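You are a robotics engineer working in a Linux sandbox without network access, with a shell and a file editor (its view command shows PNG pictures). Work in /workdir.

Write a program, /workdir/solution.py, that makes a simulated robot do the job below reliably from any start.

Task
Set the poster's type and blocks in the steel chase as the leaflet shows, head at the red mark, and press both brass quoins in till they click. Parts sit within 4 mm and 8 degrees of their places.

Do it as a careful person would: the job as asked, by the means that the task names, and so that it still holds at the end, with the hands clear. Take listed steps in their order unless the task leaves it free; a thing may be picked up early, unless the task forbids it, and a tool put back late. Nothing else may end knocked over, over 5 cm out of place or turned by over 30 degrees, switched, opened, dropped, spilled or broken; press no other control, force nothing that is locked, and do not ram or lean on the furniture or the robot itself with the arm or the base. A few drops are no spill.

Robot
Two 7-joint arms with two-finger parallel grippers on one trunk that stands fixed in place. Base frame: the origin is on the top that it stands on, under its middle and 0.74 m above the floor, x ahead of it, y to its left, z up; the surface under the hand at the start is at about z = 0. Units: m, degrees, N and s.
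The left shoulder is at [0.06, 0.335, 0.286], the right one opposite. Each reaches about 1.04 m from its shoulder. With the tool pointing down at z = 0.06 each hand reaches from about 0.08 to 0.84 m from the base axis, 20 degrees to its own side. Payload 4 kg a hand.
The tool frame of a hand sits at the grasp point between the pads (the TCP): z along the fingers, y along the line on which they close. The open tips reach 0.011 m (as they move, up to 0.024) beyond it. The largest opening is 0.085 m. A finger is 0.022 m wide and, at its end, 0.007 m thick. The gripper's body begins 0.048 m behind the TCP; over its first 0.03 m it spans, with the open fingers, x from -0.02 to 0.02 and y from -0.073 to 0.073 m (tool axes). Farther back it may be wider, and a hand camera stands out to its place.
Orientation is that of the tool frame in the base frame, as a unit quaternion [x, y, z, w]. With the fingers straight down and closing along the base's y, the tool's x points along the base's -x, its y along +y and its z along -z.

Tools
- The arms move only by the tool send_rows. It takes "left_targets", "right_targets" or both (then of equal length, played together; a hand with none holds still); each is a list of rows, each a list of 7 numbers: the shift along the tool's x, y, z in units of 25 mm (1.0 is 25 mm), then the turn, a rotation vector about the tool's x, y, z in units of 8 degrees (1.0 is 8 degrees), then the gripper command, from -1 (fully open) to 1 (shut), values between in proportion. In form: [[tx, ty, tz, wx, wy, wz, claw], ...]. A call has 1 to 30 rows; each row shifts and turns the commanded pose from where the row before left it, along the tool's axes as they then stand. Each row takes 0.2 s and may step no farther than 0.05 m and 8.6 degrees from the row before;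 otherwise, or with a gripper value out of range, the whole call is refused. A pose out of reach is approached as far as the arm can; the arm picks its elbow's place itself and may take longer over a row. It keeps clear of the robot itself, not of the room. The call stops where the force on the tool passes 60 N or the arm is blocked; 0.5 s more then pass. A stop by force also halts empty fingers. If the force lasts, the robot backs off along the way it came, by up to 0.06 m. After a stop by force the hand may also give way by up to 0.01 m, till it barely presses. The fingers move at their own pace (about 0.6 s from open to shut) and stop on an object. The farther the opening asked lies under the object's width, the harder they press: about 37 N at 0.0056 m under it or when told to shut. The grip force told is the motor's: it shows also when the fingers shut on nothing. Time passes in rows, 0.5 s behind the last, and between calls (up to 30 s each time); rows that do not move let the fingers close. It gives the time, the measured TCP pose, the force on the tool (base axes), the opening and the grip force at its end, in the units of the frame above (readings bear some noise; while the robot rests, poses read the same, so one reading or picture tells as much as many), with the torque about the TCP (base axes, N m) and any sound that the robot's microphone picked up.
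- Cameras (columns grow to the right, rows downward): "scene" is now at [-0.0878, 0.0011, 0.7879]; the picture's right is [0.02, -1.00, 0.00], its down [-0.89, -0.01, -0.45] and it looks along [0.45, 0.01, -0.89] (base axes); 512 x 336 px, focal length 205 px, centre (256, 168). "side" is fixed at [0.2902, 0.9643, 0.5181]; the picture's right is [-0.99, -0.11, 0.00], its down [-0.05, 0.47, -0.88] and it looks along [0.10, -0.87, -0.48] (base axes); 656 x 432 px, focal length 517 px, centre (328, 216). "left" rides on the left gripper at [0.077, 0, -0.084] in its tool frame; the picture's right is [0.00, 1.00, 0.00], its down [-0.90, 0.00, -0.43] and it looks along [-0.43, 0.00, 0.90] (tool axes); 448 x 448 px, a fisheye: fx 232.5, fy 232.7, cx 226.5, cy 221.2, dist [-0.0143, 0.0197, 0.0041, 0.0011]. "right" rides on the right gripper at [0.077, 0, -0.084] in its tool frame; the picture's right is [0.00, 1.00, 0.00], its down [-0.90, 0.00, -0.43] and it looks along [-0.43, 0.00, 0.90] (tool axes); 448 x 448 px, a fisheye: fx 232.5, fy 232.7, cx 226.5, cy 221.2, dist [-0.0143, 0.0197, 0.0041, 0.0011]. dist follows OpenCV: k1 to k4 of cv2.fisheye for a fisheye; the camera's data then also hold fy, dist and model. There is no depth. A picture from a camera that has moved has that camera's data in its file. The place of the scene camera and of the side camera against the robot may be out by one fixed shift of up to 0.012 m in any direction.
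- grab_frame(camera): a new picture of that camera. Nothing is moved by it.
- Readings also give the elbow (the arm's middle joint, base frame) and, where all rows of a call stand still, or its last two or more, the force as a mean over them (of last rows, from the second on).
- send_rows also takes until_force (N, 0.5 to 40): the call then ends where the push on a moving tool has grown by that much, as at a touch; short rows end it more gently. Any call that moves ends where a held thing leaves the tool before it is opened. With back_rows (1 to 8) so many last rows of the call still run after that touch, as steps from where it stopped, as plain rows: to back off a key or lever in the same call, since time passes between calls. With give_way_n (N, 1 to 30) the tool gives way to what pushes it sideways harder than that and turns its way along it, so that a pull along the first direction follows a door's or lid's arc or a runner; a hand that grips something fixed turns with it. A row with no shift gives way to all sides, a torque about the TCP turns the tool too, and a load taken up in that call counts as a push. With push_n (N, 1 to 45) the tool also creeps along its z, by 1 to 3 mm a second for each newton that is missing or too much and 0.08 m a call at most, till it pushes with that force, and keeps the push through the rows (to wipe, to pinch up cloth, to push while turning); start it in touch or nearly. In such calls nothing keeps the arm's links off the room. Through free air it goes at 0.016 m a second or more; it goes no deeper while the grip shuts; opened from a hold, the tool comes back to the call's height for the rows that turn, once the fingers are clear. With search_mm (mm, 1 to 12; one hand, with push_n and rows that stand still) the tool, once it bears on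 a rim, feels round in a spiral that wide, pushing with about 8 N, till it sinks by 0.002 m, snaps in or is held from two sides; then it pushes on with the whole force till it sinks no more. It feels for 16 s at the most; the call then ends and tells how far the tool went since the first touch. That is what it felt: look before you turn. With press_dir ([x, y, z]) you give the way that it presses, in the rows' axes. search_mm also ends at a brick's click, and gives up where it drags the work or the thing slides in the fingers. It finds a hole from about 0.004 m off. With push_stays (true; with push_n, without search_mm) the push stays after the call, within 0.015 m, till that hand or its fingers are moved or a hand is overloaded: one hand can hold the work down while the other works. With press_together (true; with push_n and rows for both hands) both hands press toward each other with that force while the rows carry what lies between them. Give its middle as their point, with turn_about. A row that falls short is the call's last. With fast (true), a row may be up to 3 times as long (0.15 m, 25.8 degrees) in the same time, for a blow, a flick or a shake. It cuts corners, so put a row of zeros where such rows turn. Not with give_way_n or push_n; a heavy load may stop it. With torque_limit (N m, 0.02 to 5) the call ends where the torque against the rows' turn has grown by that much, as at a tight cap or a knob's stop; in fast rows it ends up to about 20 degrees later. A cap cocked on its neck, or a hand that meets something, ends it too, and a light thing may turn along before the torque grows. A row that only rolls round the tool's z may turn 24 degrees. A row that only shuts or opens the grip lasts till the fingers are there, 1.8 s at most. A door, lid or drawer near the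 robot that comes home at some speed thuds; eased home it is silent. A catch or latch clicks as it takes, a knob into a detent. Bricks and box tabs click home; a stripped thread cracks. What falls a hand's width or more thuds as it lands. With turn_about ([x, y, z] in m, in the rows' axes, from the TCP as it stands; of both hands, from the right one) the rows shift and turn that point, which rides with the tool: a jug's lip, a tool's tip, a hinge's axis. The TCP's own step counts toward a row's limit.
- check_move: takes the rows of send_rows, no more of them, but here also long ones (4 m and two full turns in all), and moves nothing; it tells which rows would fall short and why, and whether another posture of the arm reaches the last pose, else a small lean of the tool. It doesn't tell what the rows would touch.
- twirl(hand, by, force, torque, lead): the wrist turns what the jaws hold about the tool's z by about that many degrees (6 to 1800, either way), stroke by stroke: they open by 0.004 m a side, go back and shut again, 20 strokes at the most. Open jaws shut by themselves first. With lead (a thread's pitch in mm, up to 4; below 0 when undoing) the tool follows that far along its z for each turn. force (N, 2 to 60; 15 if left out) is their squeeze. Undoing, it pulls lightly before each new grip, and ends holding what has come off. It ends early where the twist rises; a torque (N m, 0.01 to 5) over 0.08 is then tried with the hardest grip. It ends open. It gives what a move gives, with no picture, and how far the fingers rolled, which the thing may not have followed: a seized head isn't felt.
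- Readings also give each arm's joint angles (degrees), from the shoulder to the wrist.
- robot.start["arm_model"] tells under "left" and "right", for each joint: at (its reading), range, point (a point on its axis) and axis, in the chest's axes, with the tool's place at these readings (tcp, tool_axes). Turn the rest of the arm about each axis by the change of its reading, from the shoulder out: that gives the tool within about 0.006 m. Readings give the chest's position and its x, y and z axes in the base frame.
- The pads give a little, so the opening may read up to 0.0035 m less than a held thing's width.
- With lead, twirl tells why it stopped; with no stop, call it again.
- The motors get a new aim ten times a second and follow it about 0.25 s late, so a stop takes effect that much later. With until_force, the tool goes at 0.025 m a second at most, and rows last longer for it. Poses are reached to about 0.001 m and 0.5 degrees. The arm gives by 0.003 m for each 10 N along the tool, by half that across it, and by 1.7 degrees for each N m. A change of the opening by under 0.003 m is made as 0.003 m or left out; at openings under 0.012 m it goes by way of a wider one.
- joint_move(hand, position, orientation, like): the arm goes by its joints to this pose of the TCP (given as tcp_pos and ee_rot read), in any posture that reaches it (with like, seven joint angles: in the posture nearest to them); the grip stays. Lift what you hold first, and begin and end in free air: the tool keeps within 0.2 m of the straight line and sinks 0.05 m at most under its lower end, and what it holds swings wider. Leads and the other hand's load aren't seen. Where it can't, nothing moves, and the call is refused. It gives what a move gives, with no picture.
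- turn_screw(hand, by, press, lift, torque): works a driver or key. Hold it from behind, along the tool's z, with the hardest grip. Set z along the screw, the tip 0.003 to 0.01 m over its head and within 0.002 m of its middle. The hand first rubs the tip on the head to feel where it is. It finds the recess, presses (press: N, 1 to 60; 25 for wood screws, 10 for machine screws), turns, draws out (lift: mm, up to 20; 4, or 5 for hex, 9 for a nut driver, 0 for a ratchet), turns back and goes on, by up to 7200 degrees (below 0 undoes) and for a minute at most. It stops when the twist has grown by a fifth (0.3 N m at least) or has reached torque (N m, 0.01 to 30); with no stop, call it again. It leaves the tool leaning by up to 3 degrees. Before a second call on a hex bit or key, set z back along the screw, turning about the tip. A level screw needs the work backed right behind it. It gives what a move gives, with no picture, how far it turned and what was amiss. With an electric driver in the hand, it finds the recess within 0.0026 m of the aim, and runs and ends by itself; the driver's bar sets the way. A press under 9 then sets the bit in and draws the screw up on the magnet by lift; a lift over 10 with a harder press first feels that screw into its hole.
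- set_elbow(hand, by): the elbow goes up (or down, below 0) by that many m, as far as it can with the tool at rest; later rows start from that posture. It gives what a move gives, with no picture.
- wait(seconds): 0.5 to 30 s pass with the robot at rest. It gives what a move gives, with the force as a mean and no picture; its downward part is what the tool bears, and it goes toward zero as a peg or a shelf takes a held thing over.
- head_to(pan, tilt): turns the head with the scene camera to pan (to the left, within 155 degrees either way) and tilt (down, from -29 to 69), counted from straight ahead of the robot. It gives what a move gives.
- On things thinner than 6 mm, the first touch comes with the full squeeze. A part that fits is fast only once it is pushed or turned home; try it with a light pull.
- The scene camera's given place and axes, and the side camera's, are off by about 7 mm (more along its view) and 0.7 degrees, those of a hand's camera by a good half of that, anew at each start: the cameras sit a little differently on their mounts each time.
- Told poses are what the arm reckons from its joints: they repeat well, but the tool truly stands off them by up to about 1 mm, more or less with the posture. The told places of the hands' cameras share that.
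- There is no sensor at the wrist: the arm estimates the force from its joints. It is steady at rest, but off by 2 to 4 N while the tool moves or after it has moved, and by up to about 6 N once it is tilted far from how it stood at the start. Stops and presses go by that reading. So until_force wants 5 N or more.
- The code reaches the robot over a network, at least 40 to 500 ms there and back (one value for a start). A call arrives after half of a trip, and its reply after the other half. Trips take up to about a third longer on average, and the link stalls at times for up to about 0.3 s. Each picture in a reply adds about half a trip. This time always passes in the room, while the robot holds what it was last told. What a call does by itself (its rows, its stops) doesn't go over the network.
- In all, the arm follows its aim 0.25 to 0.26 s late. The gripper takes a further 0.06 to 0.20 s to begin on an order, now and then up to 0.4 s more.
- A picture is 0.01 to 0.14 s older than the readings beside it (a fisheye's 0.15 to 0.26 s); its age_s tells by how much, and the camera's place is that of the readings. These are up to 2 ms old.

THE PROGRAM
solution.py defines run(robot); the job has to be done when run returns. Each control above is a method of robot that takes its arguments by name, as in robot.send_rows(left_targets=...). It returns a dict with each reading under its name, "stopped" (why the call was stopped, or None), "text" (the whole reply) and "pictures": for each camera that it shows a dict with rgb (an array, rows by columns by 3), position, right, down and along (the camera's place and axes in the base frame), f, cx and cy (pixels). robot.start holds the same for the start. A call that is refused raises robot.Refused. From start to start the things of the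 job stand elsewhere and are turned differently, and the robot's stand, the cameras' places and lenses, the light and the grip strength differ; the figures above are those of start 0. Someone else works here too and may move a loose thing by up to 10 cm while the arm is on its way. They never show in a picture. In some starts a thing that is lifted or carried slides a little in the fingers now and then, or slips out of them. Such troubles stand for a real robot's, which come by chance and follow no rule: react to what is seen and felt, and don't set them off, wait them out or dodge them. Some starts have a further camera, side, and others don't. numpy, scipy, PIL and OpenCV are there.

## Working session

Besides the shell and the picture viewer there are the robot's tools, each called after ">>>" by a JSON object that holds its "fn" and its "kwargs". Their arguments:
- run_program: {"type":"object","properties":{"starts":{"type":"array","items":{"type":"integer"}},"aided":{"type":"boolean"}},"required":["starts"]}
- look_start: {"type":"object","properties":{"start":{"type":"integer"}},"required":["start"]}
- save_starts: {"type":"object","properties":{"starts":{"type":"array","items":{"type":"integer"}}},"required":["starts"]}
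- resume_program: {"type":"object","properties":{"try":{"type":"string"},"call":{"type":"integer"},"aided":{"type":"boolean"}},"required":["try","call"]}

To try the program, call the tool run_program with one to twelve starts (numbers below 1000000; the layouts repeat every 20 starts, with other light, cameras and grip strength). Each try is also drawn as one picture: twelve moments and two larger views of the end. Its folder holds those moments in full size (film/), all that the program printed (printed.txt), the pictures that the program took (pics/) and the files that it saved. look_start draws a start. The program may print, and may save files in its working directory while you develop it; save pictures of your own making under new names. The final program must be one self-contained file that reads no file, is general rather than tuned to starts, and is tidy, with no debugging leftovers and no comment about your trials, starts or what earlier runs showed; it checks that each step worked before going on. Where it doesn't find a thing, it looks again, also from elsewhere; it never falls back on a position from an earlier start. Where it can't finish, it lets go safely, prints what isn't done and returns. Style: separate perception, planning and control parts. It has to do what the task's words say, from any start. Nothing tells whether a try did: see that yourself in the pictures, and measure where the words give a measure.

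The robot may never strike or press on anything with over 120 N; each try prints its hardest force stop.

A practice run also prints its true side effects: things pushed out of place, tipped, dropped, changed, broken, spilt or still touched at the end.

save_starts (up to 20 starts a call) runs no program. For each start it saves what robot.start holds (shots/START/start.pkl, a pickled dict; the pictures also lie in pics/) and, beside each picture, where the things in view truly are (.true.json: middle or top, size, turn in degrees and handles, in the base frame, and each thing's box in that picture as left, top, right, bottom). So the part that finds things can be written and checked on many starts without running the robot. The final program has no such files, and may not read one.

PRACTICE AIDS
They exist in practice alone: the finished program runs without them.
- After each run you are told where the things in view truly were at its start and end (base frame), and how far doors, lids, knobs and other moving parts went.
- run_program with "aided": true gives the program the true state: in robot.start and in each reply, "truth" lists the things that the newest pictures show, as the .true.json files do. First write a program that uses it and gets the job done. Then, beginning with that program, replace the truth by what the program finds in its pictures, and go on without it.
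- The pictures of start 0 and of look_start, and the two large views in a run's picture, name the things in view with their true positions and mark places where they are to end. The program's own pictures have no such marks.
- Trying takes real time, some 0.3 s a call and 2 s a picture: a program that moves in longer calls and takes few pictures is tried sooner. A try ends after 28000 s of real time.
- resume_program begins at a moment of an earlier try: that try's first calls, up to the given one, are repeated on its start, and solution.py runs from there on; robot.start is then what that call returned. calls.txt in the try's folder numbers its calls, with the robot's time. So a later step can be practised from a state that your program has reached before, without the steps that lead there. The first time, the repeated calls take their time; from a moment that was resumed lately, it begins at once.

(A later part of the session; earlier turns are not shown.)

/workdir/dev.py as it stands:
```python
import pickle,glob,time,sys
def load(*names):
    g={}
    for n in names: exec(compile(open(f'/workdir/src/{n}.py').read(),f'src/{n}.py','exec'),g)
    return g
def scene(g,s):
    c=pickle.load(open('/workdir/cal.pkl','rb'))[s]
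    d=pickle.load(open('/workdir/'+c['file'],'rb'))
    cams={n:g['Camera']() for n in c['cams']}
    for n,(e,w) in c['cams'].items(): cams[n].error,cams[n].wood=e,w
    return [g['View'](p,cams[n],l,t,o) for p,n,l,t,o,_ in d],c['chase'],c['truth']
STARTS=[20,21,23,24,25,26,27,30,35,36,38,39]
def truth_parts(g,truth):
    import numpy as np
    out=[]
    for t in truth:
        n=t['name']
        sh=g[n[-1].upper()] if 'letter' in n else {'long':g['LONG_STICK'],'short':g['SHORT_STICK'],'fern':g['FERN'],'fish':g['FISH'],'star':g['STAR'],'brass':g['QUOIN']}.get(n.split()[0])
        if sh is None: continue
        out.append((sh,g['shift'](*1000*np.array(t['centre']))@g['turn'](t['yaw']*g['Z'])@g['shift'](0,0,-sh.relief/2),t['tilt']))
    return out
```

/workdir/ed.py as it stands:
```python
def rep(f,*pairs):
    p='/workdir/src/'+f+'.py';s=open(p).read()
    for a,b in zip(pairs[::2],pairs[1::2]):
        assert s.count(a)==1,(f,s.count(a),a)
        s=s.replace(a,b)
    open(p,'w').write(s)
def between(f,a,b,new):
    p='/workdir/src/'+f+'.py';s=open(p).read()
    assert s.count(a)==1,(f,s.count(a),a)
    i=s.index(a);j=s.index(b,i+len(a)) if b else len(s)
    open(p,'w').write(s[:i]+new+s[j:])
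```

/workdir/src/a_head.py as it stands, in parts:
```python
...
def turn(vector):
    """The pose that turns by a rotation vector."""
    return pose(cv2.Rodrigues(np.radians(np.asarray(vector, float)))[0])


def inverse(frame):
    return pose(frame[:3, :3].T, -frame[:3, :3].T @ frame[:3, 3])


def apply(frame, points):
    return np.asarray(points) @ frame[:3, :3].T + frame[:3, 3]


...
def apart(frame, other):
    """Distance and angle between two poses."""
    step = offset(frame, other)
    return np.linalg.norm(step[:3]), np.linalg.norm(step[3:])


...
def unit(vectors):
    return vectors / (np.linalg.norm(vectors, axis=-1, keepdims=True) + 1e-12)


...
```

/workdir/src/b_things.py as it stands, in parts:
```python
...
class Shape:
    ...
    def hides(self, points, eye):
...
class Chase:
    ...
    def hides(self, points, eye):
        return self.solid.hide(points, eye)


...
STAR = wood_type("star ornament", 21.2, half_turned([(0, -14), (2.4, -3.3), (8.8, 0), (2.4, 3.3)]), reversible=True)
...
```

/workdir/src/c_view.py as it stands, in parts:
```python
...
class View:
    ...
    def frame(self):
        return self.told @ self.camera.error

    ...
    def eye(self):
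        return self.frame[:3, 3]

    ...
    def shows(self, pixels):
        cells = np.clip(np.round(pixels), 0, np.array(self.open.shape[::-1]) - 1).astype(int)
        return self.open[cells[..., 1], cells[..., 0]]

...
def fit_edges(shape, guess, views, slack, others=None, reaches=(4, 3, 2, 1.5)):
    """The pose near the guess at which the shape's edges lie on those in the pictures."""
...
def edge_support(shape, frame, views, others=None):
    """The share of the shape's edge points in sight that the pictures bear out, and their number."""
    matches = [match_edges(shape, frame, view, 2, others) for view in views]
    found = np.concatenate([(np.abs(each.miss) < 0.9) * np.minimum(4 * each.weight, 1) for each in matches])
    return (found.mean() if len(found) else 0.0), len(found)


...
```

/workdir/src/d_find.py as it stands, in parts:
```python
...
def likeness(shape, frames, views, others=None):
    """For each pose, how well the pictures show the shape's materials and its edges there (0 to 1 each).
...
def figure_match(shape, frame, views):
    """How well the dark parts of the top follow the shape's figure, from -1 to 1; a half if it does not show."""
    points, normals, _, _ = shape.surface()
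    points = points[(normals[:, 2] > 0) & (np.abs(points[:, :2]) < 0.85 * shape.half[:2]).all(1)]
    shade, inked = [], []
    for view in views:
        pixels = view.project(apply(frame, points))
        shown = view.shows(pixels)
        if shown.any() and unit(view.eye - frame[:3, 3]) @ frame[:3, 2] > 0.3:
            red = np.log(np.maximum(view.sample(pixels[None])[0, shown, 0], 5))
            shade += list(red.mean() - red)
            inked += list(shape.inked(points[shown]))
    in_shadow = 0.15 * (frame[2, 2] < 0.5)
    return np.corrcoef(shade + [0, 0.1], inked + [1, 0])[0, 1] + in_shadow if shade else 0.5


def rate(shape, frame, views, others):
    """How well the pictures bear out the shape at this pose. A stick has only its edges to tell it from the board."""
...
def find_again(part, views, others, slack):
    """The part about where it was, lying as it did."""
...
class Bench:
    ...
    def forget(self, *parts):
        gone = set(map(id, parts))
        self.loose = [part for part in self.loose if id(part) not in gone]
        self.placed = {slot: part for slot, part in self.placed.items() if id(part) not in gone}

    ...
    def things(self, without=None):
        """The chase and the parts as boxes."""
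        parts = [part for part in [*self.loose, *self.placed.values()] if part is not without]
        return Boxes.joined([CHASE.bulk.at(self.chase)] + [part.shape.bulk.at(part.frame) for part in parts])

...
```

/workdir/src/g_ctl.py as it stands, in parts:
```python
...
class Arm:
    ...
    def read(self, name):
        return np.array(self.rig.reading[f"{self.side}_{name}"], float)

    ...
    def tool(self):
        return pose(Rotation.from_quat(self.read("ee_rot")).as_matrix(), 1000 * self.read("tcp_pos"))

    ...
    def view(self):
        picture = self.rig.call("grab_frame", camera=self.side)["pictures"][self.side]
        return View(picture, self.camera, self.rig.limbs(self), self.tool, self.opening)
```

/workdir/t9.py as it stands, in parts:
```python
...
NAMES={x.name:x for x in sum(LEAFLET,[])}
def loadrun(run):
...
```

```bash
cd /workdir && cat show.py t9.py; awk '$1>=1060' runs/024_start95/log.txt | cut -c1-250; sed -n 708,720p runs/024_start95/calls.txt
```

```text
from dev import *
g=load('a_head','b_things','c_view','d_find');globals().update(g)
NAMES={x.name:x for x in sum(LEAFLET,[])}
def views(run):
    D=pickle.load(open(glob.glob(f'/workdir/runs/{run}*/views.pkl')[0],'rb'))
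    def get(i):
        d=D[i];c=Camera();c.__dict__.update(d['camera']);return View(d['picture'],c,d['limbs'],d['tool'],d['opening'])
    return D,get
if __name__=='__main__':
    D,get=views(sys.argv[1]);ims=[]
    full='-f' in sys.argv
    for i in [int(a) for a in sys.argv[2:] if a!='-f']:
        im=np.ascontiguousarray(D[i]['picture']['rgb'][:340] if full else cv2.resize(D[i]['picture']['rgb'][150:320,112:336],None,fx=2,fy=2,interpolation=cv2.INTER_CUBIC))
        cv2.putText(im,str(i),(5,20),0,.7,(255,0,0),2);ims.append(im)
    n=min(len(ims),3)
    while len(ims)%n: ims.append(ims[0]*0)
    cv2.imwrite('v/a.png',np.vstack([np.hstack(ims[i:i+n]) for i in range(0,len(ims),n)])[...,::-1])
from dev import *
g=load('a_head','b_things','c_view','d_find','e_arm','f_plan');globals().update(g)
NAMES={x.name:x for x in sum(LEAFLET,[])}
def loadrun(run):
    d=glob.glob(f'/workdir/runs/{run}*')[0]
    D=pickle.load(open(d+'/views.pkl','rb'));B=pickle.load(open(d+'/bench.pkl','rb'))
    def get(i):
        d=D[i];c=Camera();c.__dict__.update(d['camera']);return View(d['picture'],c,d['limbs'],d['tool'],d['opening'])
    def bench(i):
        s=D[i]['state'];b=Bench.__new__(Bench)
        b.chase=s['chase'];b.loose=[Sighting(q,NAMES[n],f) for q,n,f in s['loose']];b.placed={SLOTS[k]:Sighting(q,NAMES[n],f) for k,q,n,f in s['placed']}
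        b.plan=Plan.__new__(Plan);b.plan.grid=table_grid(2,BOARD_TOP);b.plan.weight=np.zeros(b.plan.grid.shape[:2])
        b.board,b.board_half,b.fixtures=B['board'],B['board_half'],Boxes(*B['fixtures'])
        b.doubted=[]
        if len(b.fixtures.frames)==6: b.fixtures=Boxes.joined([b.fixtures.only([0,4,5]),ROBOT_POSTS])
        b.explained=np.unpackbits(B['explained'])[:b.plan.weight.size].reshape(b.plan.weight.shape)>0;b.add([])
        return b
    return D,get,bench
if __name__=='__main__':
    np.set_printoptions(precision=2,suppress=True,linewidth=150)
    for run,i in (('013_start41',54),('013_start42',68),('013_start48',54),('013_start48',59)):
        D,get,bench=loadrun(run);b=bench(i);p=b.placed[SLOTS[7]]
        r=b.recheck(p,[get(i-1),get(i)]);print(run,i,r and (r.quality,misfit(r,SLOTS[7],b.chase)))
    D,get,bench=loadrun('013_start42')
    for i in (103,111,117,121,125):
        b=bench(i);p=[x for x in b.loose if x.shape is L][0];v=get(i)
        r=b.recheck(p,[v]);print(i,r and r.quality,p.frame[:3,3],p.frame[2,:3],edge_support(L,p.frame,[v],b.things()),likeness(L,p.frame[None],[v]).T)
1060   creep [0.1, -0.1, -0.0] F [1.0, -2.0, 2.0]
1062   width -0.1 err [0.2, -0.0, -0.3, 0.1, 0.1, -0.2]
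1066   inhand v 129 (0.97, [-0.3, -1.0, -3.0, 2.1, -0.0, -0.1])
1070   creep [-0.6, 0.5, 0.3] F [1.0, -1.0, -0.0]
1076   recheck v 130 quoin (0.92, [0.4, 1.2, -0.0, 0.1, 0.2, 0.2])
1076 PICK # 702 quoin right cost 5.5 at [491.0, -204.0, 13.0] lean 0.0 roll 12.0 goal False
1080   creep [-0.4, 0.3, 0.4] F [0.0, -1.0, 2.0]
1081   width -0.1 err [-0.3, 0.3, 0.3, -0.2, -0.0, 0.4]
1085   inhand v 131 (0.89, [2.0, -0.3, -4.1, -0.0, 1.4, 0.1])
1085   chase [370.7, 31.5, 10.1] -89.84 0.89 
1089   creep [0.1, -0.4, 0.0] F [1.0, -1.0, 1.0]
1090   creep [0.1, -0.3, 0.1] F [1.0, -1.0, 1.0]
1094   press 32 [282.8, -7.6, 53.6] F [0.0, -1.0, 0.0] False
1095   creep [0.0, -0.1, 0.3] F [-0.0, -1.0, -0.0]
1096   creep [-0.3, -1.0, 0.4] F [-1.0, -1.0, 1.0]
1098   # 715 send_rows stopped in row 5 (right hand): the force on the tool passed its limit at 60 N (the readings are from after the stop); th 
1100   press 45 [282.6, -7.2, 50.4] F [-0.0, -1.0, 1.0] False
1101   creep [0.2, 0.1, -0.0] F [0.0, 0.0, -1.0]
1103   creep [-0.1, -0.2, -0.1] F [0.0, 0.0, -0.0]
1105   # 719 send_rows  HEARD snap
1106   press 45 [281.6, -10.4, 49.3] F [-2.0, -1.0, -0.0] True
1108 SEATED # 722 quoin [2.6, -1.5, 0.0, -0.0, -0.0, 0.4] steps 3 cpu 75 MB 444
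1116   chase [371.1, 31.1, 10.1] -89.86 0.99 
1116 PROOF 0 [('tter T', 0.92, [-0.2, 0.1, -0.6, 0.1, -0.3, -0.2]), ('tter N', 0.89, [-0.2, -0.0, -0.2, 0.1, 0.0, -0.3]), ('tter I', 0.86, [-0.1, -0.3, 0.3, -0.9, -0.2, -0.7]), ('tter R', 0.87, [-0.7, -0.4, 0.6, -0.9, 0.4, 0.3]), ('tter P', 0.89, [-0
708 1086.0 s send_rows
709 1088.6 s send_rows
710 1090.2 s send_rows
711 1092.1 s send_rows
712 1093.9 s send_rows
713 1095.1 s send_rows
714 1096.5 s send_rows
715 1098.1 s send_rows
716 1099.9 s send_rows
717 1101.2 s send_rows
718 1102.8 s send_rows
719 1104.6 s send_rows
720 1106.4 s send_rows
```

```bash
cd /workdir && for d in runs/02[234]*; do echo $(basename $d) $(grep PROOF $d/log.txt | grep -o "('quoin.*") $(grep " press [34]" $d/log.txt | awk '{print $3, $NF}' | tr '\n' ' '); done; python3 show.py 024_start99 88 90 91 92 96 98 99 100 104
```

```text
022_start80 32 True
022_start81 ('quoin', 0.82, [0.2, -0.1, 0.8, 2.1, -1.0, 0.7]), ('quoin', 0.87, [-0.5, -0.1, 0.9, 2.0, 0.3, -0.4])] 32 False 45 False 45 False 45 False 45 False 45 False 32 True 32 True
022_start82 ('quoin', 0.81, [0.2, -0.1, 0.5, 2.4, -0.8, 0.8]), ('quoin', 0.86, [-0.2, -0.0, 0.6, 2.4, 0.0, -0.3])] 32 False 45 False 45 True 32 True
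022_start83 ('quoin', 0.83, [0.3, 0.1, 1.1, 2.4, -0.2, 0.2]), ('quoin', 0.86, [-0.5, 0.0, 1.0, 2.3, -0.1, -0.2])] 32 True 32 True
022_start84 ('quoin', 0.84, [0.3, 0.2, 0.8, 2.6, -0.8, 0.4]), ('quoin', 0.86, [-0.4, 0.1, 0.9, 2.3, 0.7, -0.5])] 32 True 32 True
022_start85 ('quoin', 0.81, [0.3, -0.1, 1.2, 2.2, -0.9, 0.7]), ('quoin', 0.82, [-0.3, -0.1, 0.9, 2.3, 0.8, -0.4])] 32 True 32 True
022_start86 ('quoin', 0.81, [0.4, 0.2, 2.1, 2.2, -0.6, 0.2]), ('quoin', 0.85, [-0.5, -0.1, 1.5, 2.0, 1.3, -1.1])] 32 True 32 True
022_start87 ('quoin', 0.85, [0.3, 0.0, 1.4, 2.2, -1.3, 0.7]), ('quoin', 0.87, [-0.5, 0.2, 1.5, 2.4, 0.6, -0.3])] 32 True 32 True
023_start80 ('quoin', 0.86, [-0.3, -1.4, -0.6, 2.6, -0.6, 0.2]), ('quoin', 0.82, [-0.5, 0.2, 1.7, 2.1, 1.0, -0.7])] 32 True 32 True
023_start83 ('quoin', 0.81, [0.3, 0.2, 1.4, 2.4, -0.5, 0.6]), ('quoin', 0.86, [-0.1, 0.1, 1.1, 2.4, 0.6, -0.1])] 32 True 32 True
023_start88 ('quoin', 0.84, [0.4, 0.2, 1.5, 2.1, -0.8, 0.1]), ('quoin', 0.89, [-0.5, 0.3, 1.7, 2.0, 0.1, -0.2])] 32 True 32 True
023_start89 ('quoin', 0.84, [0.9, -0.1, 1.1, 2.4, -0.5, 0.7]), ('quoin', 0.87, [0.0, -0.1, 0.8, 2.5, -0.1, 0.1])] 32 True 32 True
023_start90 ('quoin', 0.84, [0.4, -0.3, 0.9, 2.0, -1.0, 1.0]), ('quoin', 0.84, [-0.4, -0.3, 0.8, 1.7, 1.1, -0.5])] 32 True 32 True
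023_start91 ('quoin', 0.83, [0.0, -0.9, 0.2, 2.3, -0.4, 0.3]), ('quoin', 0.81, [0.0, 0.2, -0.6, 0.5, 0.6, -0.7])] 32 True 32 True
023_start92 ('quoin', 0.85, [0.2, -0.2, 0.7, 2.1, -1.0, 0.8]), ('quoin', 0.89, [-0.5, -0.3, 0.6, 1.7, 1.0, -0.7])] 32 True 32 True
024_start91 ('quoin', 0.67, [-0.1, -0.4, 0.6, 2.3, -0.8, 0.6]), ('quoin', 0.82, [-0.3, 0.8, 0.4, 1.0, 0.8, -0.8])] 32 True 32 True
024_start93 ('quoin', 0.83, [0.4, -0.0, 0.5, 2.6, -0.4, 0.3]), ('quoin', 0.85, [-0.2, -0.0, 0.5, 2.3, 0.3, -0.2])] 32 True 32 True
024_start94 ('quoin', 0.8, [0.1, 0.1, 1.4, 2.1, -0.6, 0.5]), ('quoin', 0.8, [-0.1, -0.3, -0.8, 1.1, 0.9, 0.4])] 32 True 32 True
024_start95 ('quoin', 0.81, [-0.0, -0.1, 0.8, 2.5, -0.3, 0.8]), ('quoin', 0.87, [-0.2, -0.2, 0.6, 2.2, 0.7, 0.2])] 32 True 32 False 45 False 45 True
024_start96 ('quoin', 0.81, [0.2, 0.1, 1.0, 2.3, -1.0, 0.5]), ('quoin', 0.85, [-0.6, 0.1, 1.1, 2.3, 1.1, -0.7])] 32 True 32 True
024_start98 ('quoin', 0.75, [0.2, -0.0, 0.6, 2.5, -0.8, 0.5]), ('quoin', 0.86, [-0.2, -0.1, 0.5, 2.3, 1.0, -0.4])] 32 False 45 False 45 True 32 True
024_start99 ('quoin', 0.81, [0.5, 0.1, 1.4, 2.2, -0.5, 0.9]), ('quoin', 0.86, [-0.3, 0.1, 0.9, 2.2, 0.9, -0.2])] 32 True 32 True
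```

View /workdir/v/a.png

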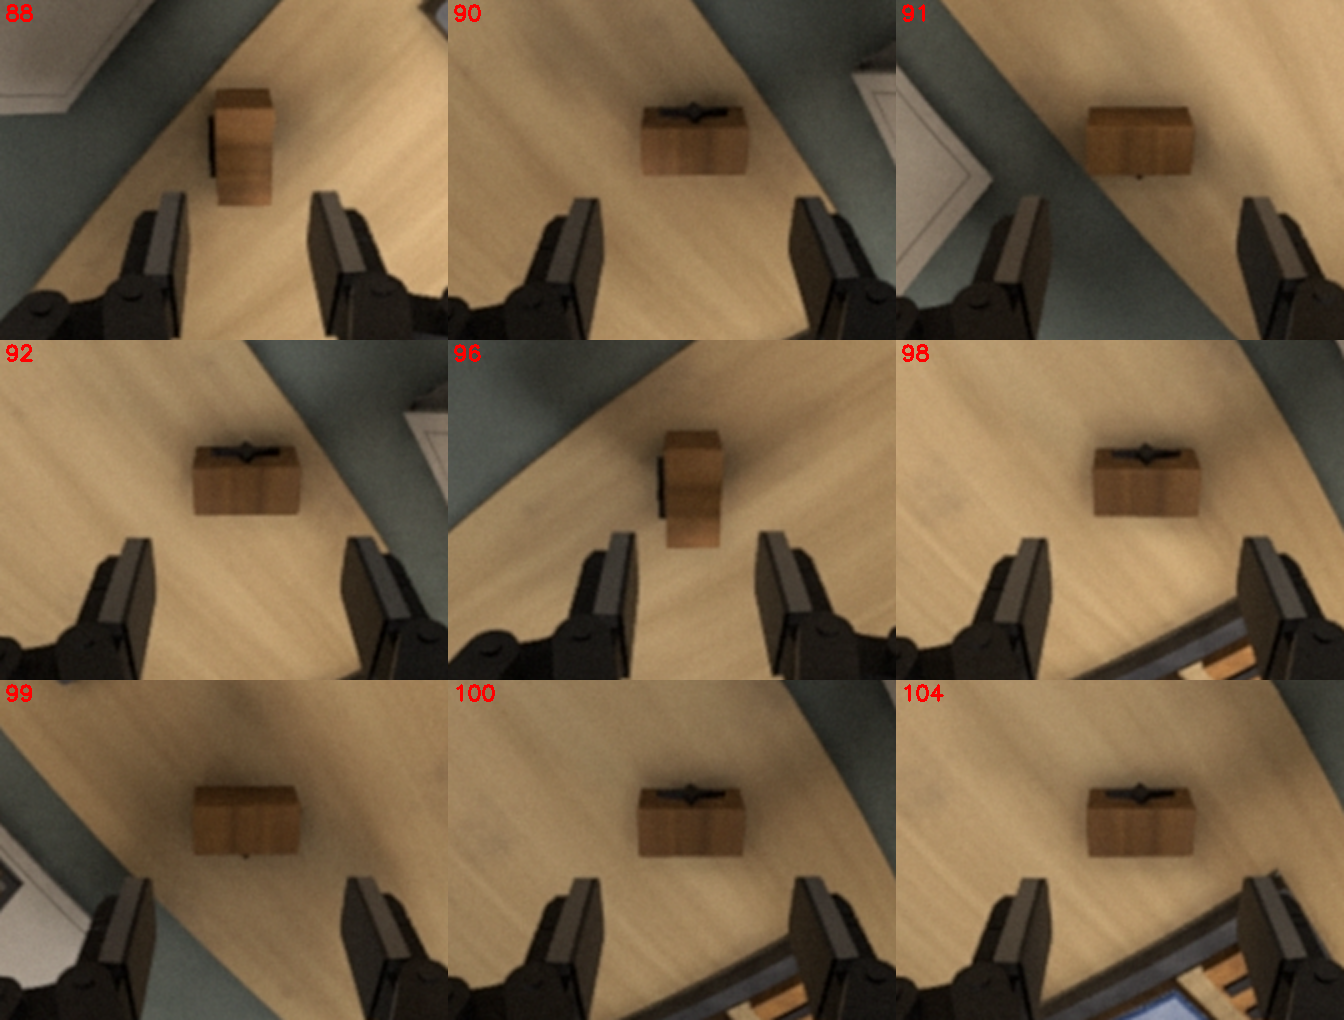

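```bash
cd /workdir && cat src/b_things.py | sed -n 1,150p; cat > t22.py <<'E'
from t9 import *
np.set_printoptions(precision=2,suppress=True,linewidth=150)
D,get,bench=loadrun('024_start99')
for i in (88,90,91,92,96,98,99,100,104,105,106,110,111,112,116):
    b=bench(i);v=get(i);p=min([x for x in b.loose if x.shape is STAR],key=lambda x:np.linalg.norm(x.frame[:3,3]-v.eye))
    b.forget(p);out=[]
    for f in (p.frame,p.frame@turn(180*X)):
        f=fit_edges(STAR,f,[v],(0.3,3,3,6,.5,.5),b.things())
        out.append(np.array([unit(v.eye-f[:3,3])@f[:3,2],figure_match(STAR,f,[v]),edge_support(STAR,f,[v],b.things())[0],likeness(STAR,f[None],[v],b.things())[0,0],rate(STAR,f,[v],b.things()).quality]))
    print(i,*out)
E
python3 t22.py
```

```text
# ======================================================================================
# The things: their shapes, and the forme that the leaflet shows
# ======================================================================================

TABLE, PAPER, BROWN, INK, PALE, BLUE, GREEN, BRASS, GLARE = MATERIALS = range(9)

# Points along edges. An outer edge shows where either of its two faces does, any other where
# both do. `dark` points to the darker side where that is known, and is zero elsewhere.
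Edges = namedtuple("Edges", "points along face other_face outer dark")


def edge(start, end, spacing, face, other_face, outer=False, dark=(0, 0, 0)):
    start, end = np.array(start, float), np.array(end, float)
    count = max(1, round(np.linalg.norm(end - start) / spacing))
    return [(start + (end - start) * (i + 0.5) / count, unit(end - start), face, other_face, outer, dark)
            for i in range(count)]


def box_edges(span, spacing):
    samples = []
    for axis, first, second in itertools.product(range(3), (0, 1), (0, 1)):
        a, b = (axis + 1) % 3, (axis + 2) % 3
        ends = np.zeros((2, 3))
        ends[:, axis], ends[:, a], ends[:, b] = span[axis], span[a][first], span[b][second]
        samples += edge(*ends, spacing, np.eye(3)[a] * (2 * first - 1), np.eye(3)[b] * (2 * second - 1), True)
    return samples


def outline_edges(outline, foot, top, spacing, darker=1):
    """The edges of a flat or raised figure that lies to the left of its outline."""
    samples = []
    for start, end in zip(outline, outline[1:] + outline[:1]):
        inward = np.cross(Z, unit(np.subtract((*end, 0), (*start, 0))))
        for height, wall in [(top, Z)] if top == foot else [(top, inward), (foot, -inward)]:
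            samples += edge((*start, height), (*end, height), spacing, Z, wall, dark=darker * inward)
    return samples


def bundled(samples):
    return Edges(*(np.array(column) for column in zip(*samples)))


def rectangle(left, right, low, high):
    return [(left, low), (right, low), (right, high), (left, high)]


def arc(x, y, radius, start, end):
    angles = np.radians(np.linspace(start, end, 9 if radius > 5 else 5))
    return [(x + radius * math.cos(angle), y + radius * math.sin(angle)) for angle in angles]


def half_turned(outline):
    return outline + [(-x, -y) for x, y in outline]


class Shape:
    """A kind of part. Its frame is in the middle of its body: x along the line, y to the head, z up."""

    def __init__(self, name, size, top, sides, figure=(), relief=0.0, knob=None, reversible=False):
        self.name, self.top, self.sides, self.reversible = name, top, sides, reversible
        self.figure, self.relief = figure, relief
        self.half = np.array(size) / 2
        width, length, height = self.half
        self.spans = [((-width, width), (-length, length), (-height, height))]
        if knob:
            self.spans.append(((-knob[0] / 2, knob[0] / 2), (-knob[1] / 2, knob[1] / 2), (height, height + knob[2])))
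        self.solid = self.bulk = Boxes.spanning(*self.spans)
        if relief:
            raised = ((2 - width, width - 2), (3 - length, length - 3), (height, height + relief))
            self.bulk = Boxes.spanning(*self.spans, raised)
        blank = np.ones((401, 401), np.uint8)
        if figure:
            cv2.fillPoly(blank, [np.round(np.array(line) * 5 + 200).astype(np.int32) for line in figure], 0)
        self.ink_distances = cv2.distanceTransform(blank, cv2.DIST_L2, 3) / 5
        self.is_stick, self.is_quoin = top == PALE, top == BRASS
        ways = (90,) if reversible else (90, -90)
        lengthwise, crosswise = (X, Y) if width > length else (Y, X)
        self.postures = [[np.eye(4)], [], []] if self.is_stick else [
            [np.eye(4)], [turn(way * lengthwise) for way in ways], [turn(way * crosswise) for way in ways + (180,)]]

    @functools.lru_cache(maxsize=None)
    def surface(self):
        """Points spread over the faces, with their normals, materials and shares of the area."""
        samples = []
        for span, axis, side in itertools.product(self.spans, range(3), (0, 1)):
            on_top = (axis, side) == (2, 1)
            spacing = 3.3 if on_top and self.figure else 7.0
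            ticks = [np.linspace(low, high, 2 * round((high - low) / spacing) + 1)[1::2] for low, high in span]
            ticks[axis] = [span[axis][side]]
            for point in np.array(list(itertools.product(*ticks))):
                raised = on_top and self.relief > 0 and self.inked(point)
                samples.append((point + raised * self.relief * Z, np.eye(3)[axis] * (2 * side - 1),
                                INK if raised else self.top if on_top else self.sides, spacing ** 2))
        return tuple(np.array(column) for column in zip(*samples))

    def inked(self, points, margin=0.0):
        cells = np.clip(np.round(points[..., :2] * 5 + 200), 0, 400).astype(int)
        return self.ink_distances[cells[..., 1], cells[..., 0]] <= margin

    @functools.lru_cache(maxsize=None)
    def edges(self, spacing=1.6):
        width, length, height = self.half
        samples = [sample for span in self.spans for sample in box_edges(span, spacing)]
        if self.relief:
            for outline in self.figure:
                samples += outline_edges(outline, height, height + self.relief, spacing)
        elif self.figure:
            border = rectangle(3.2 - width, width - 3.2, 3.2 - length, length - 3.2)
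            samples += outline_edges(border[::-1], height - 0.8, height, spacing)
        return bundled(samples)

    def hides(self, points, eye):
        hidden = self.solid.hide(points, eye)
        if self.relief and eye[2] > self.half[2] + self.relief:
            blur = ~self.inked(points, 1.0) * np.linalg.norm(eye) / 110
            for level in self.half[2] + self.relief * np.array([0.5, 0.99]):
                share = (level - points[:, 2]) / (eye[2] - points[:, 2])
                hidden |= (share > 0) & self.inked(points + share[:, None] * (eye - points), blur)
        return hidden


class Chase:
    """The steel frame. Its own frame is in the middle of its floor, y toward the red mark."""

    inner = np.array([80.25, 98.2])
    outer = np.array([92.3, 110.2])
    foot, rim = -4.5, 11.5
    head_mark = (-22.2, 22.2, 100.4, 110.2)
    quoin_marks = [(-66.2, -17.9, -106.6, -102.4), (17.9, 66.2, -106.6, -102.4)]

    def __init__(self):
        (x, y), (far_x, far_y), height = self.inner, self.outer, (self.foot, self.rim)
        self.solid = self.bulk = Boxes.spanning(
            ((-far_x, -x), (-far_y, far_y), height), ((x, far_x), (-far_y, far_y), height),
            ((-far_x, far_x), (-far_y, -y), height), ((-far_x, far_x), (y, far_y), height),
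            ((-far_x, far_x), (-far_y, far_y), (self.foot, 0)))

    @functools.lru_cache(maxsize=None)
    def edges(self, spacing=3.0):
        (x, y), (far_x, far_y) = self.inner, self.outer
        samples = outline_edges(rectangle(-far_x, far_x, -far_y, far_y), self.rim, self.rim, spacing, 0)
        samples += outline_edges(rectangle(-x, x, -y, y), self.rim, self.rim, spacing, 0)
        samples += outline_edges(rectangle(-x, x, -y, y), 0, 0, spacing, -1)
        for mark in [self.head_mark] + self.quoin_marks:
            samples += outline_edges(rectangle(*mark), self.rim + 0.1, self.rim + 0.1, spacing, 0)
        return bundled(samples)

    def hides(self, points, eye):
        return self.solid.hide(points, eye)

88 [0.02 0.5  0.94 0.99 0.82] [-0.02  0.5   0.94  0.99  0.82]
90 [0.43 0.37 0.98 0.94 0.75] [-0.43  0.5   0.98  0.96  0.82]
91 [0.42 0.08 0.82 0.93 0.56] [-0.42  0.5   0.92  0.99  0.81]
92 [0.44 0.38 0.98 0.92 0.75] [-0.44  0.5   0.97  0.94  0.81]
96 [0.03 0.5  0.98 0.99 0.84] [-0.03  0.5   0.98  0.99  0.84]
98 [0.43 0.47 0.96 0.92 0.78] [-0.43  0.5   0.96  0.94  0.81]
99 [0.43 0.31 0.72 0.95 0.63] [-0.43  0.5   0.85  0.99  0.78]
100 [0.43 0.49 0.96 0.92 0.79] [-0.43  0.5   0.96  0.96  0.82]
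104 [0.42 0.41 0.98 0.92 0.76] [-0.42  0.5   0.98  0.95  0.82]
105 [0.43 0.14 0.77 0.95 0.57] [-0.43  0.5   0.95  0.99  0.82]
106 [0.42 0.32 0.98 0.9  0.72] [-0.42  0.5   0.97  0.94  0.81]
110 [ 0.32 -0.26  0.69  0.95  0.38] [-0.32  0.5   0.93  0.98  0.81]
111 [0.43 0.42 0.97 0.92 0.77] [-0.43  0.5   0.95  0.94  0.8 ]
112 [0.43 0.19 0.77 0.95 0.6 ] [-0.43  0.5   0.9   0.99  0.8 ]
116 [0.46 0.63 0.91 0.89 0.82] [-0.46  0.5   0.94  0.89  0.78]
```

```bash
cd /workdir && cat > e2.py <<'E'
from ed import *
rep('d_find', '''        shown = view.shows(pixels)
        if shown.any() and unit(view.eye''', '''        shown = view.shows(pixels) & ~(lying & shape.hides(points + 0.1 * Z, apply(inverse(frame), view.eye)))
        if shown.any() and unit(view.eye''',
'''    shade, inked = [], []
''', '''    shade, inked, lying = [], [], frame[2, 2] < 0.5
''',
'''    in_shadow = 0.15 * (frame[2, 2] < 0.5)
''', '''    in_shadow = 0.15 * lying
''')
E
python3 e2.py; python3 t22.py; cat t2.py
```

```text
88 [0.02 0.5  0.94 0.99 0.82] [-0.02  0.5   0.94  0.99  0.82]
90 [0.43 0.68 0.98 0.94 0.9 ] [-0.43  0.5   0.98  0.96  0.82]
91 [0.42 0.15 0.82 0.93 0.59] [-0.42  0.5   0.92  0.99  0.81]
92 [0.44 0.67 0.98 0.92 0.89] [-0.44  0.5   0.97  0.94  0.81]
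96 [0.03 0.5  0.98 0.99 0.84] [-0.03  0.5   0.98  0.99  0.84]
98 [0.43 0.75 0.96 0.92 0.92] [-0.43  0.5   0.96  0.94  0.81]
99 [0.43 0.45 0.72 0.95 0.68] [-0.43  0.5   0.85  0.99  0.78]
100 [0.43 0.75 0.96 0.92 0.91] [-0.43  0.5   0.96  0.96  0.82]
104 [0.42 0.71 0.98 0.92 0.91] [-0.42  0.5   0.98  0.95  0.82]
105 [0.43 0.24 0.77 0.95 0.61] [-0.43  0.5   0.95  0.99  0.82]
106 [0.42 0.59 0.98 0.9  0.84] [-0.42  0.5   0.97  0.94  0.81]
110 [ 0.32 -0.24  0.69  0.95  0.39] [-0.32  0.5   0.93  0.98  0.81]
111 [0.43 0.69 0.97 0.92 0.89] [-0.43  0.5   0.95  0.94  0.8 ]
112 [0.43 0.27 0.77 0.95 0.63] [-0.43  0.5   0.9   0.99  0.8 ]
116 [0.46 0.91 0.91 0.89 0.9 ] [-0.46  0.5   0.94  0.89  0.78]
from dev import *
g=load('a_head','b_things','c_view','d_find');globals().update(g)
QP=pickle.load(open('quoins.pkl','rb'))
verbose='-v' in sys.argv
idf=g['identify'];log=[]
def spy(*a):
    r=idf(*a);log.append((a[1][:2,3],sorted([(round(float(x.quality),2),x.shape.name.split()[-1 if 'letter' in x.shape.name else 0],round(float(x.frame[2,2]),1)) for x in r])[::-1][:3]));return r
g['identify']=spy
for s in [int(a) for a in sys.argv[1:] if a.isdigit()] or STARTS:
    V,ch,tr=scene(g,s);parts=truth_parts(g,tr);log.clear()
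    t=time.time();F=find_parts(sum(LEAFLET,[]),V[1:],CHASE.solid.at(ch));t=time.time()-t
    errs=[];bad=[]
    for sh,f,tl in parts:
        c=[x for x in F if x.shape is sh]
        if not c: bad.append(('miss',sh.name));continue
        x=min(c,key=lambda x:np.linalg.norm((x.frame-f)[:3,3]))
        d=np.linalg.norm((x.frame-f)[:3,3]);m=180 if sh.reversible else 360
        a=abs((heading(x.frame[:3,0])-heading(f[:3,0])+m/2)%m-m/2);dt=abs(np.degrees(np.arccos(min(1,x.frame[2,2])))-tl)
        if tl>60: a=0;d-=1.5
        errs.append((d,a,dt))
        if d>3.5 or a>3 or dt>6: bad.append((sh.name,round(float(d),1),round(a),round(dt),tl,round(float(x.quality),2)))
    for p in QP[s]:
        if min([np.linalg.norm((x.frame[:3,3]-p)[:2]) for x in F if x.shape is QUOIN]+[99])>12: bad.append(('quoin',p))
    print(s,len(F),'t',round(t,1),'n',len(log),'minq',[(round(float(x.quality),2),x.shape.name) for x in sorted(F,key=lambda x:x.quality)[:2]],np.round(np.median(errs,0),1),bad,flush=True)
    if verbose:
        for l in log: print('   ',*l)
```

```bash
cd /workdir && (timeout 560 python3 t2.py 0 1 2 3 4 5 6 7 8 9 > o1.txt 2>&1 & timeout 560 python3 t2.py 10 11 12 13 14 15 16 17 18 19 > o2.txt 2>&1; wait); cat o1.txt o2.txt | cut -c1-220; grep -E "recheck.*[ \[-]1[67][0-9]\.[0-9]" runs/0{17,18,2}*/log.txt | cut -c1-150 | grep -v 024_start99
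```

```text
Traceback (most recent call last):
  File "/workdir/t2.py", line 10, in <module>
    V,ch,tr=scene(g,s);parts=truth_parts(g,tr);log.clear()
            ~~~~~^^^^^
  File "/workdir/dev.py", line 7, in scene
    c=pickle.load(open('/workdir/cal.pkl','rb'))[s]
      ~~~~~~~~~~~~~~~~~~~~~~~~~~~~~~~~~~~~~~~~~~^^^
KeyError: 0
Traceback (most recent call last):
  File "/workdir/t2.py", line 10, in <module>
    V,ch,tr=scene(g,s);parts=truth_parts(g,tr);log.clear()
            ~~~~~^^^^^
  File "/workdir/dev.py", line 7, in scene
    c=pickle.load(open('/workdir/cal.pkl','rb'))[s]
      ~~~~~~~~~~~~~~~~~~~~~~~~~~~~~~~~~~~~~~~~~~^^^
KeyError: 10
runs/020_start55/log.txt:178   recheck v 27 letter I (0.78, [-0.2, -0.8, -1.6, 179.9, -0.0, -0.4])
runs/020_start55/log.txt:202   recheck v 30 letter I (0.75, [-0.3, 1.5, -0.9, -179.7, 0.3, -0.1])
runs/020_start55/log.txt:208   recheck v 31 letter I (0.78, [-0.1, 0.8, -1.7, 179.0, -0.1, 0.0])
runs/020_start55/log.txt:216   recheck v 32 letter I (0.78, [-0.1, 0.7, -1.4, -179.9, 0.2, -0.2])
runs/020_start55/log.txt:900   recheck v 108 star ornament (0.8, [0.3, 0.0, 0.1, 179.8, 0.1, -1.3])
runs/020_start55/log.txt:908   recheck v 109 star ornament (0.81, [0.3, 0.5, -0.5, 179.8, -0.1, -1.4])
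runs/020_start55/log.txt:942   recheck v 114 star ornament (0.8, [0.3, 0.1, -0.0, 179.8, 0.2, -1.0])
runs/020_start55/log.txt:950   recheck v 115 star ornament (0.83, [0.3, 0.8, -0.3, -179.9, 0.2, 1.1])
runs/022_start85/log.txt:679   recheck v 87 star ornament (0.8, [0.2, 0.7, 1.2, 179.6, -0.1, -0.1])
runs/022_start85/log.txt:701   recheck v 90 star ornament (0.81, [0.0, -0.4, -0.8, 179.5, -0.1, -1.2])
runs/024_start95/log.txt:816   recheck v 100 star ornament (0.79, [0.2, 1.1, -0.4, 179.9, -0.0, -1.0])
runs/024_start95/log.txt:830   recheck v 102 star ornament (0.8, [0.2, 0.5, -0.2, 179.7, -0.2, -1.0])
runs/024_start95/log.txt:859   recheck v 106 star ornament (0.78, [0.0, -0.1, 0.0, -179.4, -0.1, 0.1])
runs/024_start95/log.txt:865   recheck v 107 star ornament (0.83, [0.3, 0.3, -0.3, 179.1, 0.1, -0.3])
```

```bash
cd /workdir && cat > t23.py <<'E'
from t9 import *
import re
np.set_printoptions(precision=2,suppress=True,linewidth=150)
for run in sys.argv[1:]:
  for d in sorted(glob.glob(f'runs/{run}*')):
    if not os.path.exists(d+'/bench.pkl'): continue
    D,get,bench=loadrun(os.path.basename(d))
    for i,name in re.findall(r'recheck v (\d+) ([a-zA-Z ]+) \(\d',open(d+'/log.txt').read()):
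        i=int(i);sh=NAMES[name]
        c=[(n,f) for q,n,f in D[i]['state']['loose'] if n==name]
        v=get(i);f0=min([f for n,f in c],key=lambda f:np.linalg.norm(f[:3,3]-v.tool[:3,3]))
        if not sh.figure or abs(f0[2,2])>0.5: continue
        b=bench(i);p=[x for x in b.loose if x.frame is f0][0];b.forget(p);out=[]
        upward=np.abs(f0[2,:3])>0.7;slack=np.concatenate([np.where(upward,0.3,3),np.where(upward,6,0.5)])
        f0=find_again(p,[v],b.things(),slack).frame
        for f in (f0,f0@turn(180*np.eye(3)[np.abs(f0[2,:3]).argmax()])):
            f=fit_edges(sh,f,[v],slack,b.things())
            out.append(np.array([unit(v.eye-f[:3,3])@f[:3,2],figure_match(sh,f,[v]),edge_support(sh,f,[v],b.things())[0],rate(sh,f,[v],b.things()).quality]))
        if abs(out[0][0])>0.2: print(d[5:],i,name[-4:],'FLIP' if apart(f0,p.frame)[1]>90 else '    ',*out,flush=True)
    del D
E
sed -i '1a import os' t23.py; (timeout 560 python3 t2.py > o1.txt 2>&1 & timeout 560 python3 t23.py 020 022 023 024_start9[1-8] > o2.txt 2>&1; wait); cat o1.txt o2.txt | cut -c1-200
```

```text
Traceback (most recent call last):
  File "/workdir/t2.py", line 10, in <module>
    V,ch,tr=scene(g,s);parts=truth_parts(g,tr);log.clear()
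            ~~~~~^^^^^
  File "/workdir/dev.py", line 8, in scene
    d=pickle.load(open('/workdir/'+c['file'],'rb'))
                  ~~~~^^^^^^^^^^^^^^^^^^^^^^^^^^^^
FileNotFoundError: [Errno 2] No such file or directory: '/workdir/runs/007_start20/survey.pkl'
020_start55 27 er I FLIP [-0.47  0.5   0.92  0.78] [0.46 0.76 0.71 0.77]
020_start55 30 er I      [0.44 0.78 0.68 0.77] [-0.44  0.5   0.78  0.75]
020_start55 31 er I FLIP [-0.45  0.5   0.92  0.79] [0.44 0.73 0.68 0.75]
020_start55 32 er I FLIP [-0.45  0.5   0.87  0.79] [0.44 0.64 0.68 0.71]
020_start55 108 ment      [0.42 0.71 0.96 0.9 ] [-0.42  0.5   0.94  0.8 ]
020_start55 109 ment FLIP [-0.43  0.5   0.92  0.81] [0.43 0.15 0.78 0.58]
020_start55 110 ment      [0.42 0.7  0.95 0.9 ] [-0.42  0.5   0.95  0.81]
020_start55 114 ment      [0.42 0.69 0.94 0.88] [-0.42  0.5   0.92  0.8 ]
020_start55 115 ment FLIP [-0.43  0.5   0.95  0.83] [0.43 0.09 0.8  0.56]
020_start55 116 ment      [0.43 0.79 0.98 0.95] [-0.43  0.5   0.93  0.81]
022_start85 85 ment      [0.43 0.86 0.89 0.91] [-0.43  0.5   0.91  0.78]
022_start85 87 ment      [0.4  0.68 0.97 0.89] [-0.4   0.5   0.94  0.8 ]
022_start85 90 ment FLIP [-0.4   0.5   0.92  0.81] [0.4  0.01 0.75 0.51]
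022_start85 94 ment      [0.33 0.74 0.92 0.9 ] [-0.33  0.5   0.86  0.75]
024_start95 100 ment      [0.42 0.73 0.97 0.92] [-0.42  0.5   0.91  0.79]
024_start95 101 ment FLIP [-0.42  0.5   0.97  0.83] [0.42 0.17 0.8  0.59]
024_start95 102 ment      [0.42 0.74 0.94 0.91] [-0.42  0.5   0.94  0.8 ]
024_start95 106 ment      [0.33 0.78 0.96 0.93] [-0.33  0.5   0.93  0.78]
024_start95 107 ment FLIP [-0.43  0.5   0.97  0.83] [0.42 0.21 0.77 0.6 ]
024_start95 108 ment      [0.46 0.87 0.95 0.93] [-0.46  0.5   0.98  0.79]
024_start96 27 er I      [-0.82  0.5   0.82  0.73] [0.82 0.69 0.68 0.63]
024_start96 29 er I      [0.43 0.92 0.87 0.88] [-0.43  0.5   0.86  0.73]
```

```bash
cd /workdir && python3 show.py 020_start55 26 27 28 30 31 32; awk '$1>=160 && $1<=300' runs/020_start55/log.txt | cut -c1-170 | grep -v creep; sed -n 1,30p dev.py; python3 -c "
import pickle,os
c=pickle.load(open('cal.pkl','rb'))
print({k:os.path.exists(v['file']) for k,v in c.items()})"
```

```text
163   elbow 0.045
173   chase [370.6, 30.3, 10.8] -89.99 0.97 
173   inspect v 26 letter N (0.91, [-0.2, 0.2, -0.2, -0.0, 0.5, -0.3])
173 SEATED # 112 letter N [-0.1, 0.1, -0.2, -0.0, 0.5, -0.3] steps 3 cpu 27 MB 440
178   recheck v 27 letter I (0.78, [-0.2, -0.8, -1.6, 179.9, -0.0, -0.4])
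183   recheck v 28 letter I (0.81, [-0.2, 1.4, -1.0, 0.4, -0.0, 0.3])
183 PICK # 118 letter I left cost 68.0 at [543.0, 437.0, 10.0] lean 15.0 roll -37.0 goal [464.0, 440.0, 16.0]
188   width 3.1 err [-0.7, 0.1, 0.5, -0.0, -0.0, 0.0]
191   inhand v 29 (0.9, [-3.0, -3.7, 1.6, 0.1, 0.1, -1.1])
202   recheck v 30 letter I (0.75, [-0.3, 1.5, -0.9, -179.7, 0.3, -0.1])
208   recheck v 31 letter I (0.78, [-0.1, 0.8, -1.7, 179.0, -0.1, 0.0])
216   recheck v 32 letter I (0.78, [-0.1, 0.7, -1.4, -179.9, 0.2, -0.2])
216 DRAG # 137 letter I
230   press 7 [456.7, 414.9, 51.1] F [3.0, 2.0, 1.0] False
238 find v 35 3 of 4 [('star ornament', 0.78, [456.0, 417.0, 17.0], -0.0), ('letter E', 0.86, [407.0, 350.0, 16.0], 1.0), ('star ornament', 0.9, [474.0, 337.0, 16.0], 1.0
238   inspect v 35 letter I ('LOST', [0.14, 0.09])
238 find v 35 0 of 1 []
238 find v 35 0 of 1 []
238 EVERYWHERE # 153 ['letter I']
299   elbow 0.125
import pickle,glob,time,sys
def load(*names):
    g={}
    for n in names: exec(compile(open(f'/workdir/src/{n}.py').read(),f'src/{n}.py','exec'),g)
    return g
def scene(g,s):
    c=pickle.load(open('/workdir/cal.pkl','rb'))[s]
    d=pickle.load(open('/workdir/'+c['file'],'rb'))
    cams={n:g['Camera']() for n in c['cams']}
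    for n,(e,w) in c['cams'].items(): cams[n].error,cams[n].wood=e,w
    return [g['View'](p,cams[n],l,t,o) for p,n,l,t,o,_ in d],c['chase'],c['truth']
STARTS=[20,21,23,24,25,26,27,30,35,36,38,39]
def truth_parts(g,truth):
    import numpy as np
    out=[]
    for t in truth:
        n=t['name']
        sh=g[n[-1].upper()] if 'letter' in n else {'long':g['LONG_STICK'],'short':g['SHORT_STICK'],'fern':g['FERN'],'fish':g['FISH'],'star':g['STAR'],'brass':g['QUOIN']}.get(n.split()[0])
        if sh is None: continue
        out.append((sh,g['shift'](*1000*np.array(t['centre']))@g['turn'](t['yaw']*g['Z'])@g['shift'](0,0,-sh.relief/2),t['tilt']))
    return out
{20: False, 21: False, 23: False, 24: False, 25: False, 26: False, 27: False, 30: False, 35: False, 36: False, 38: False, 39: False}
```

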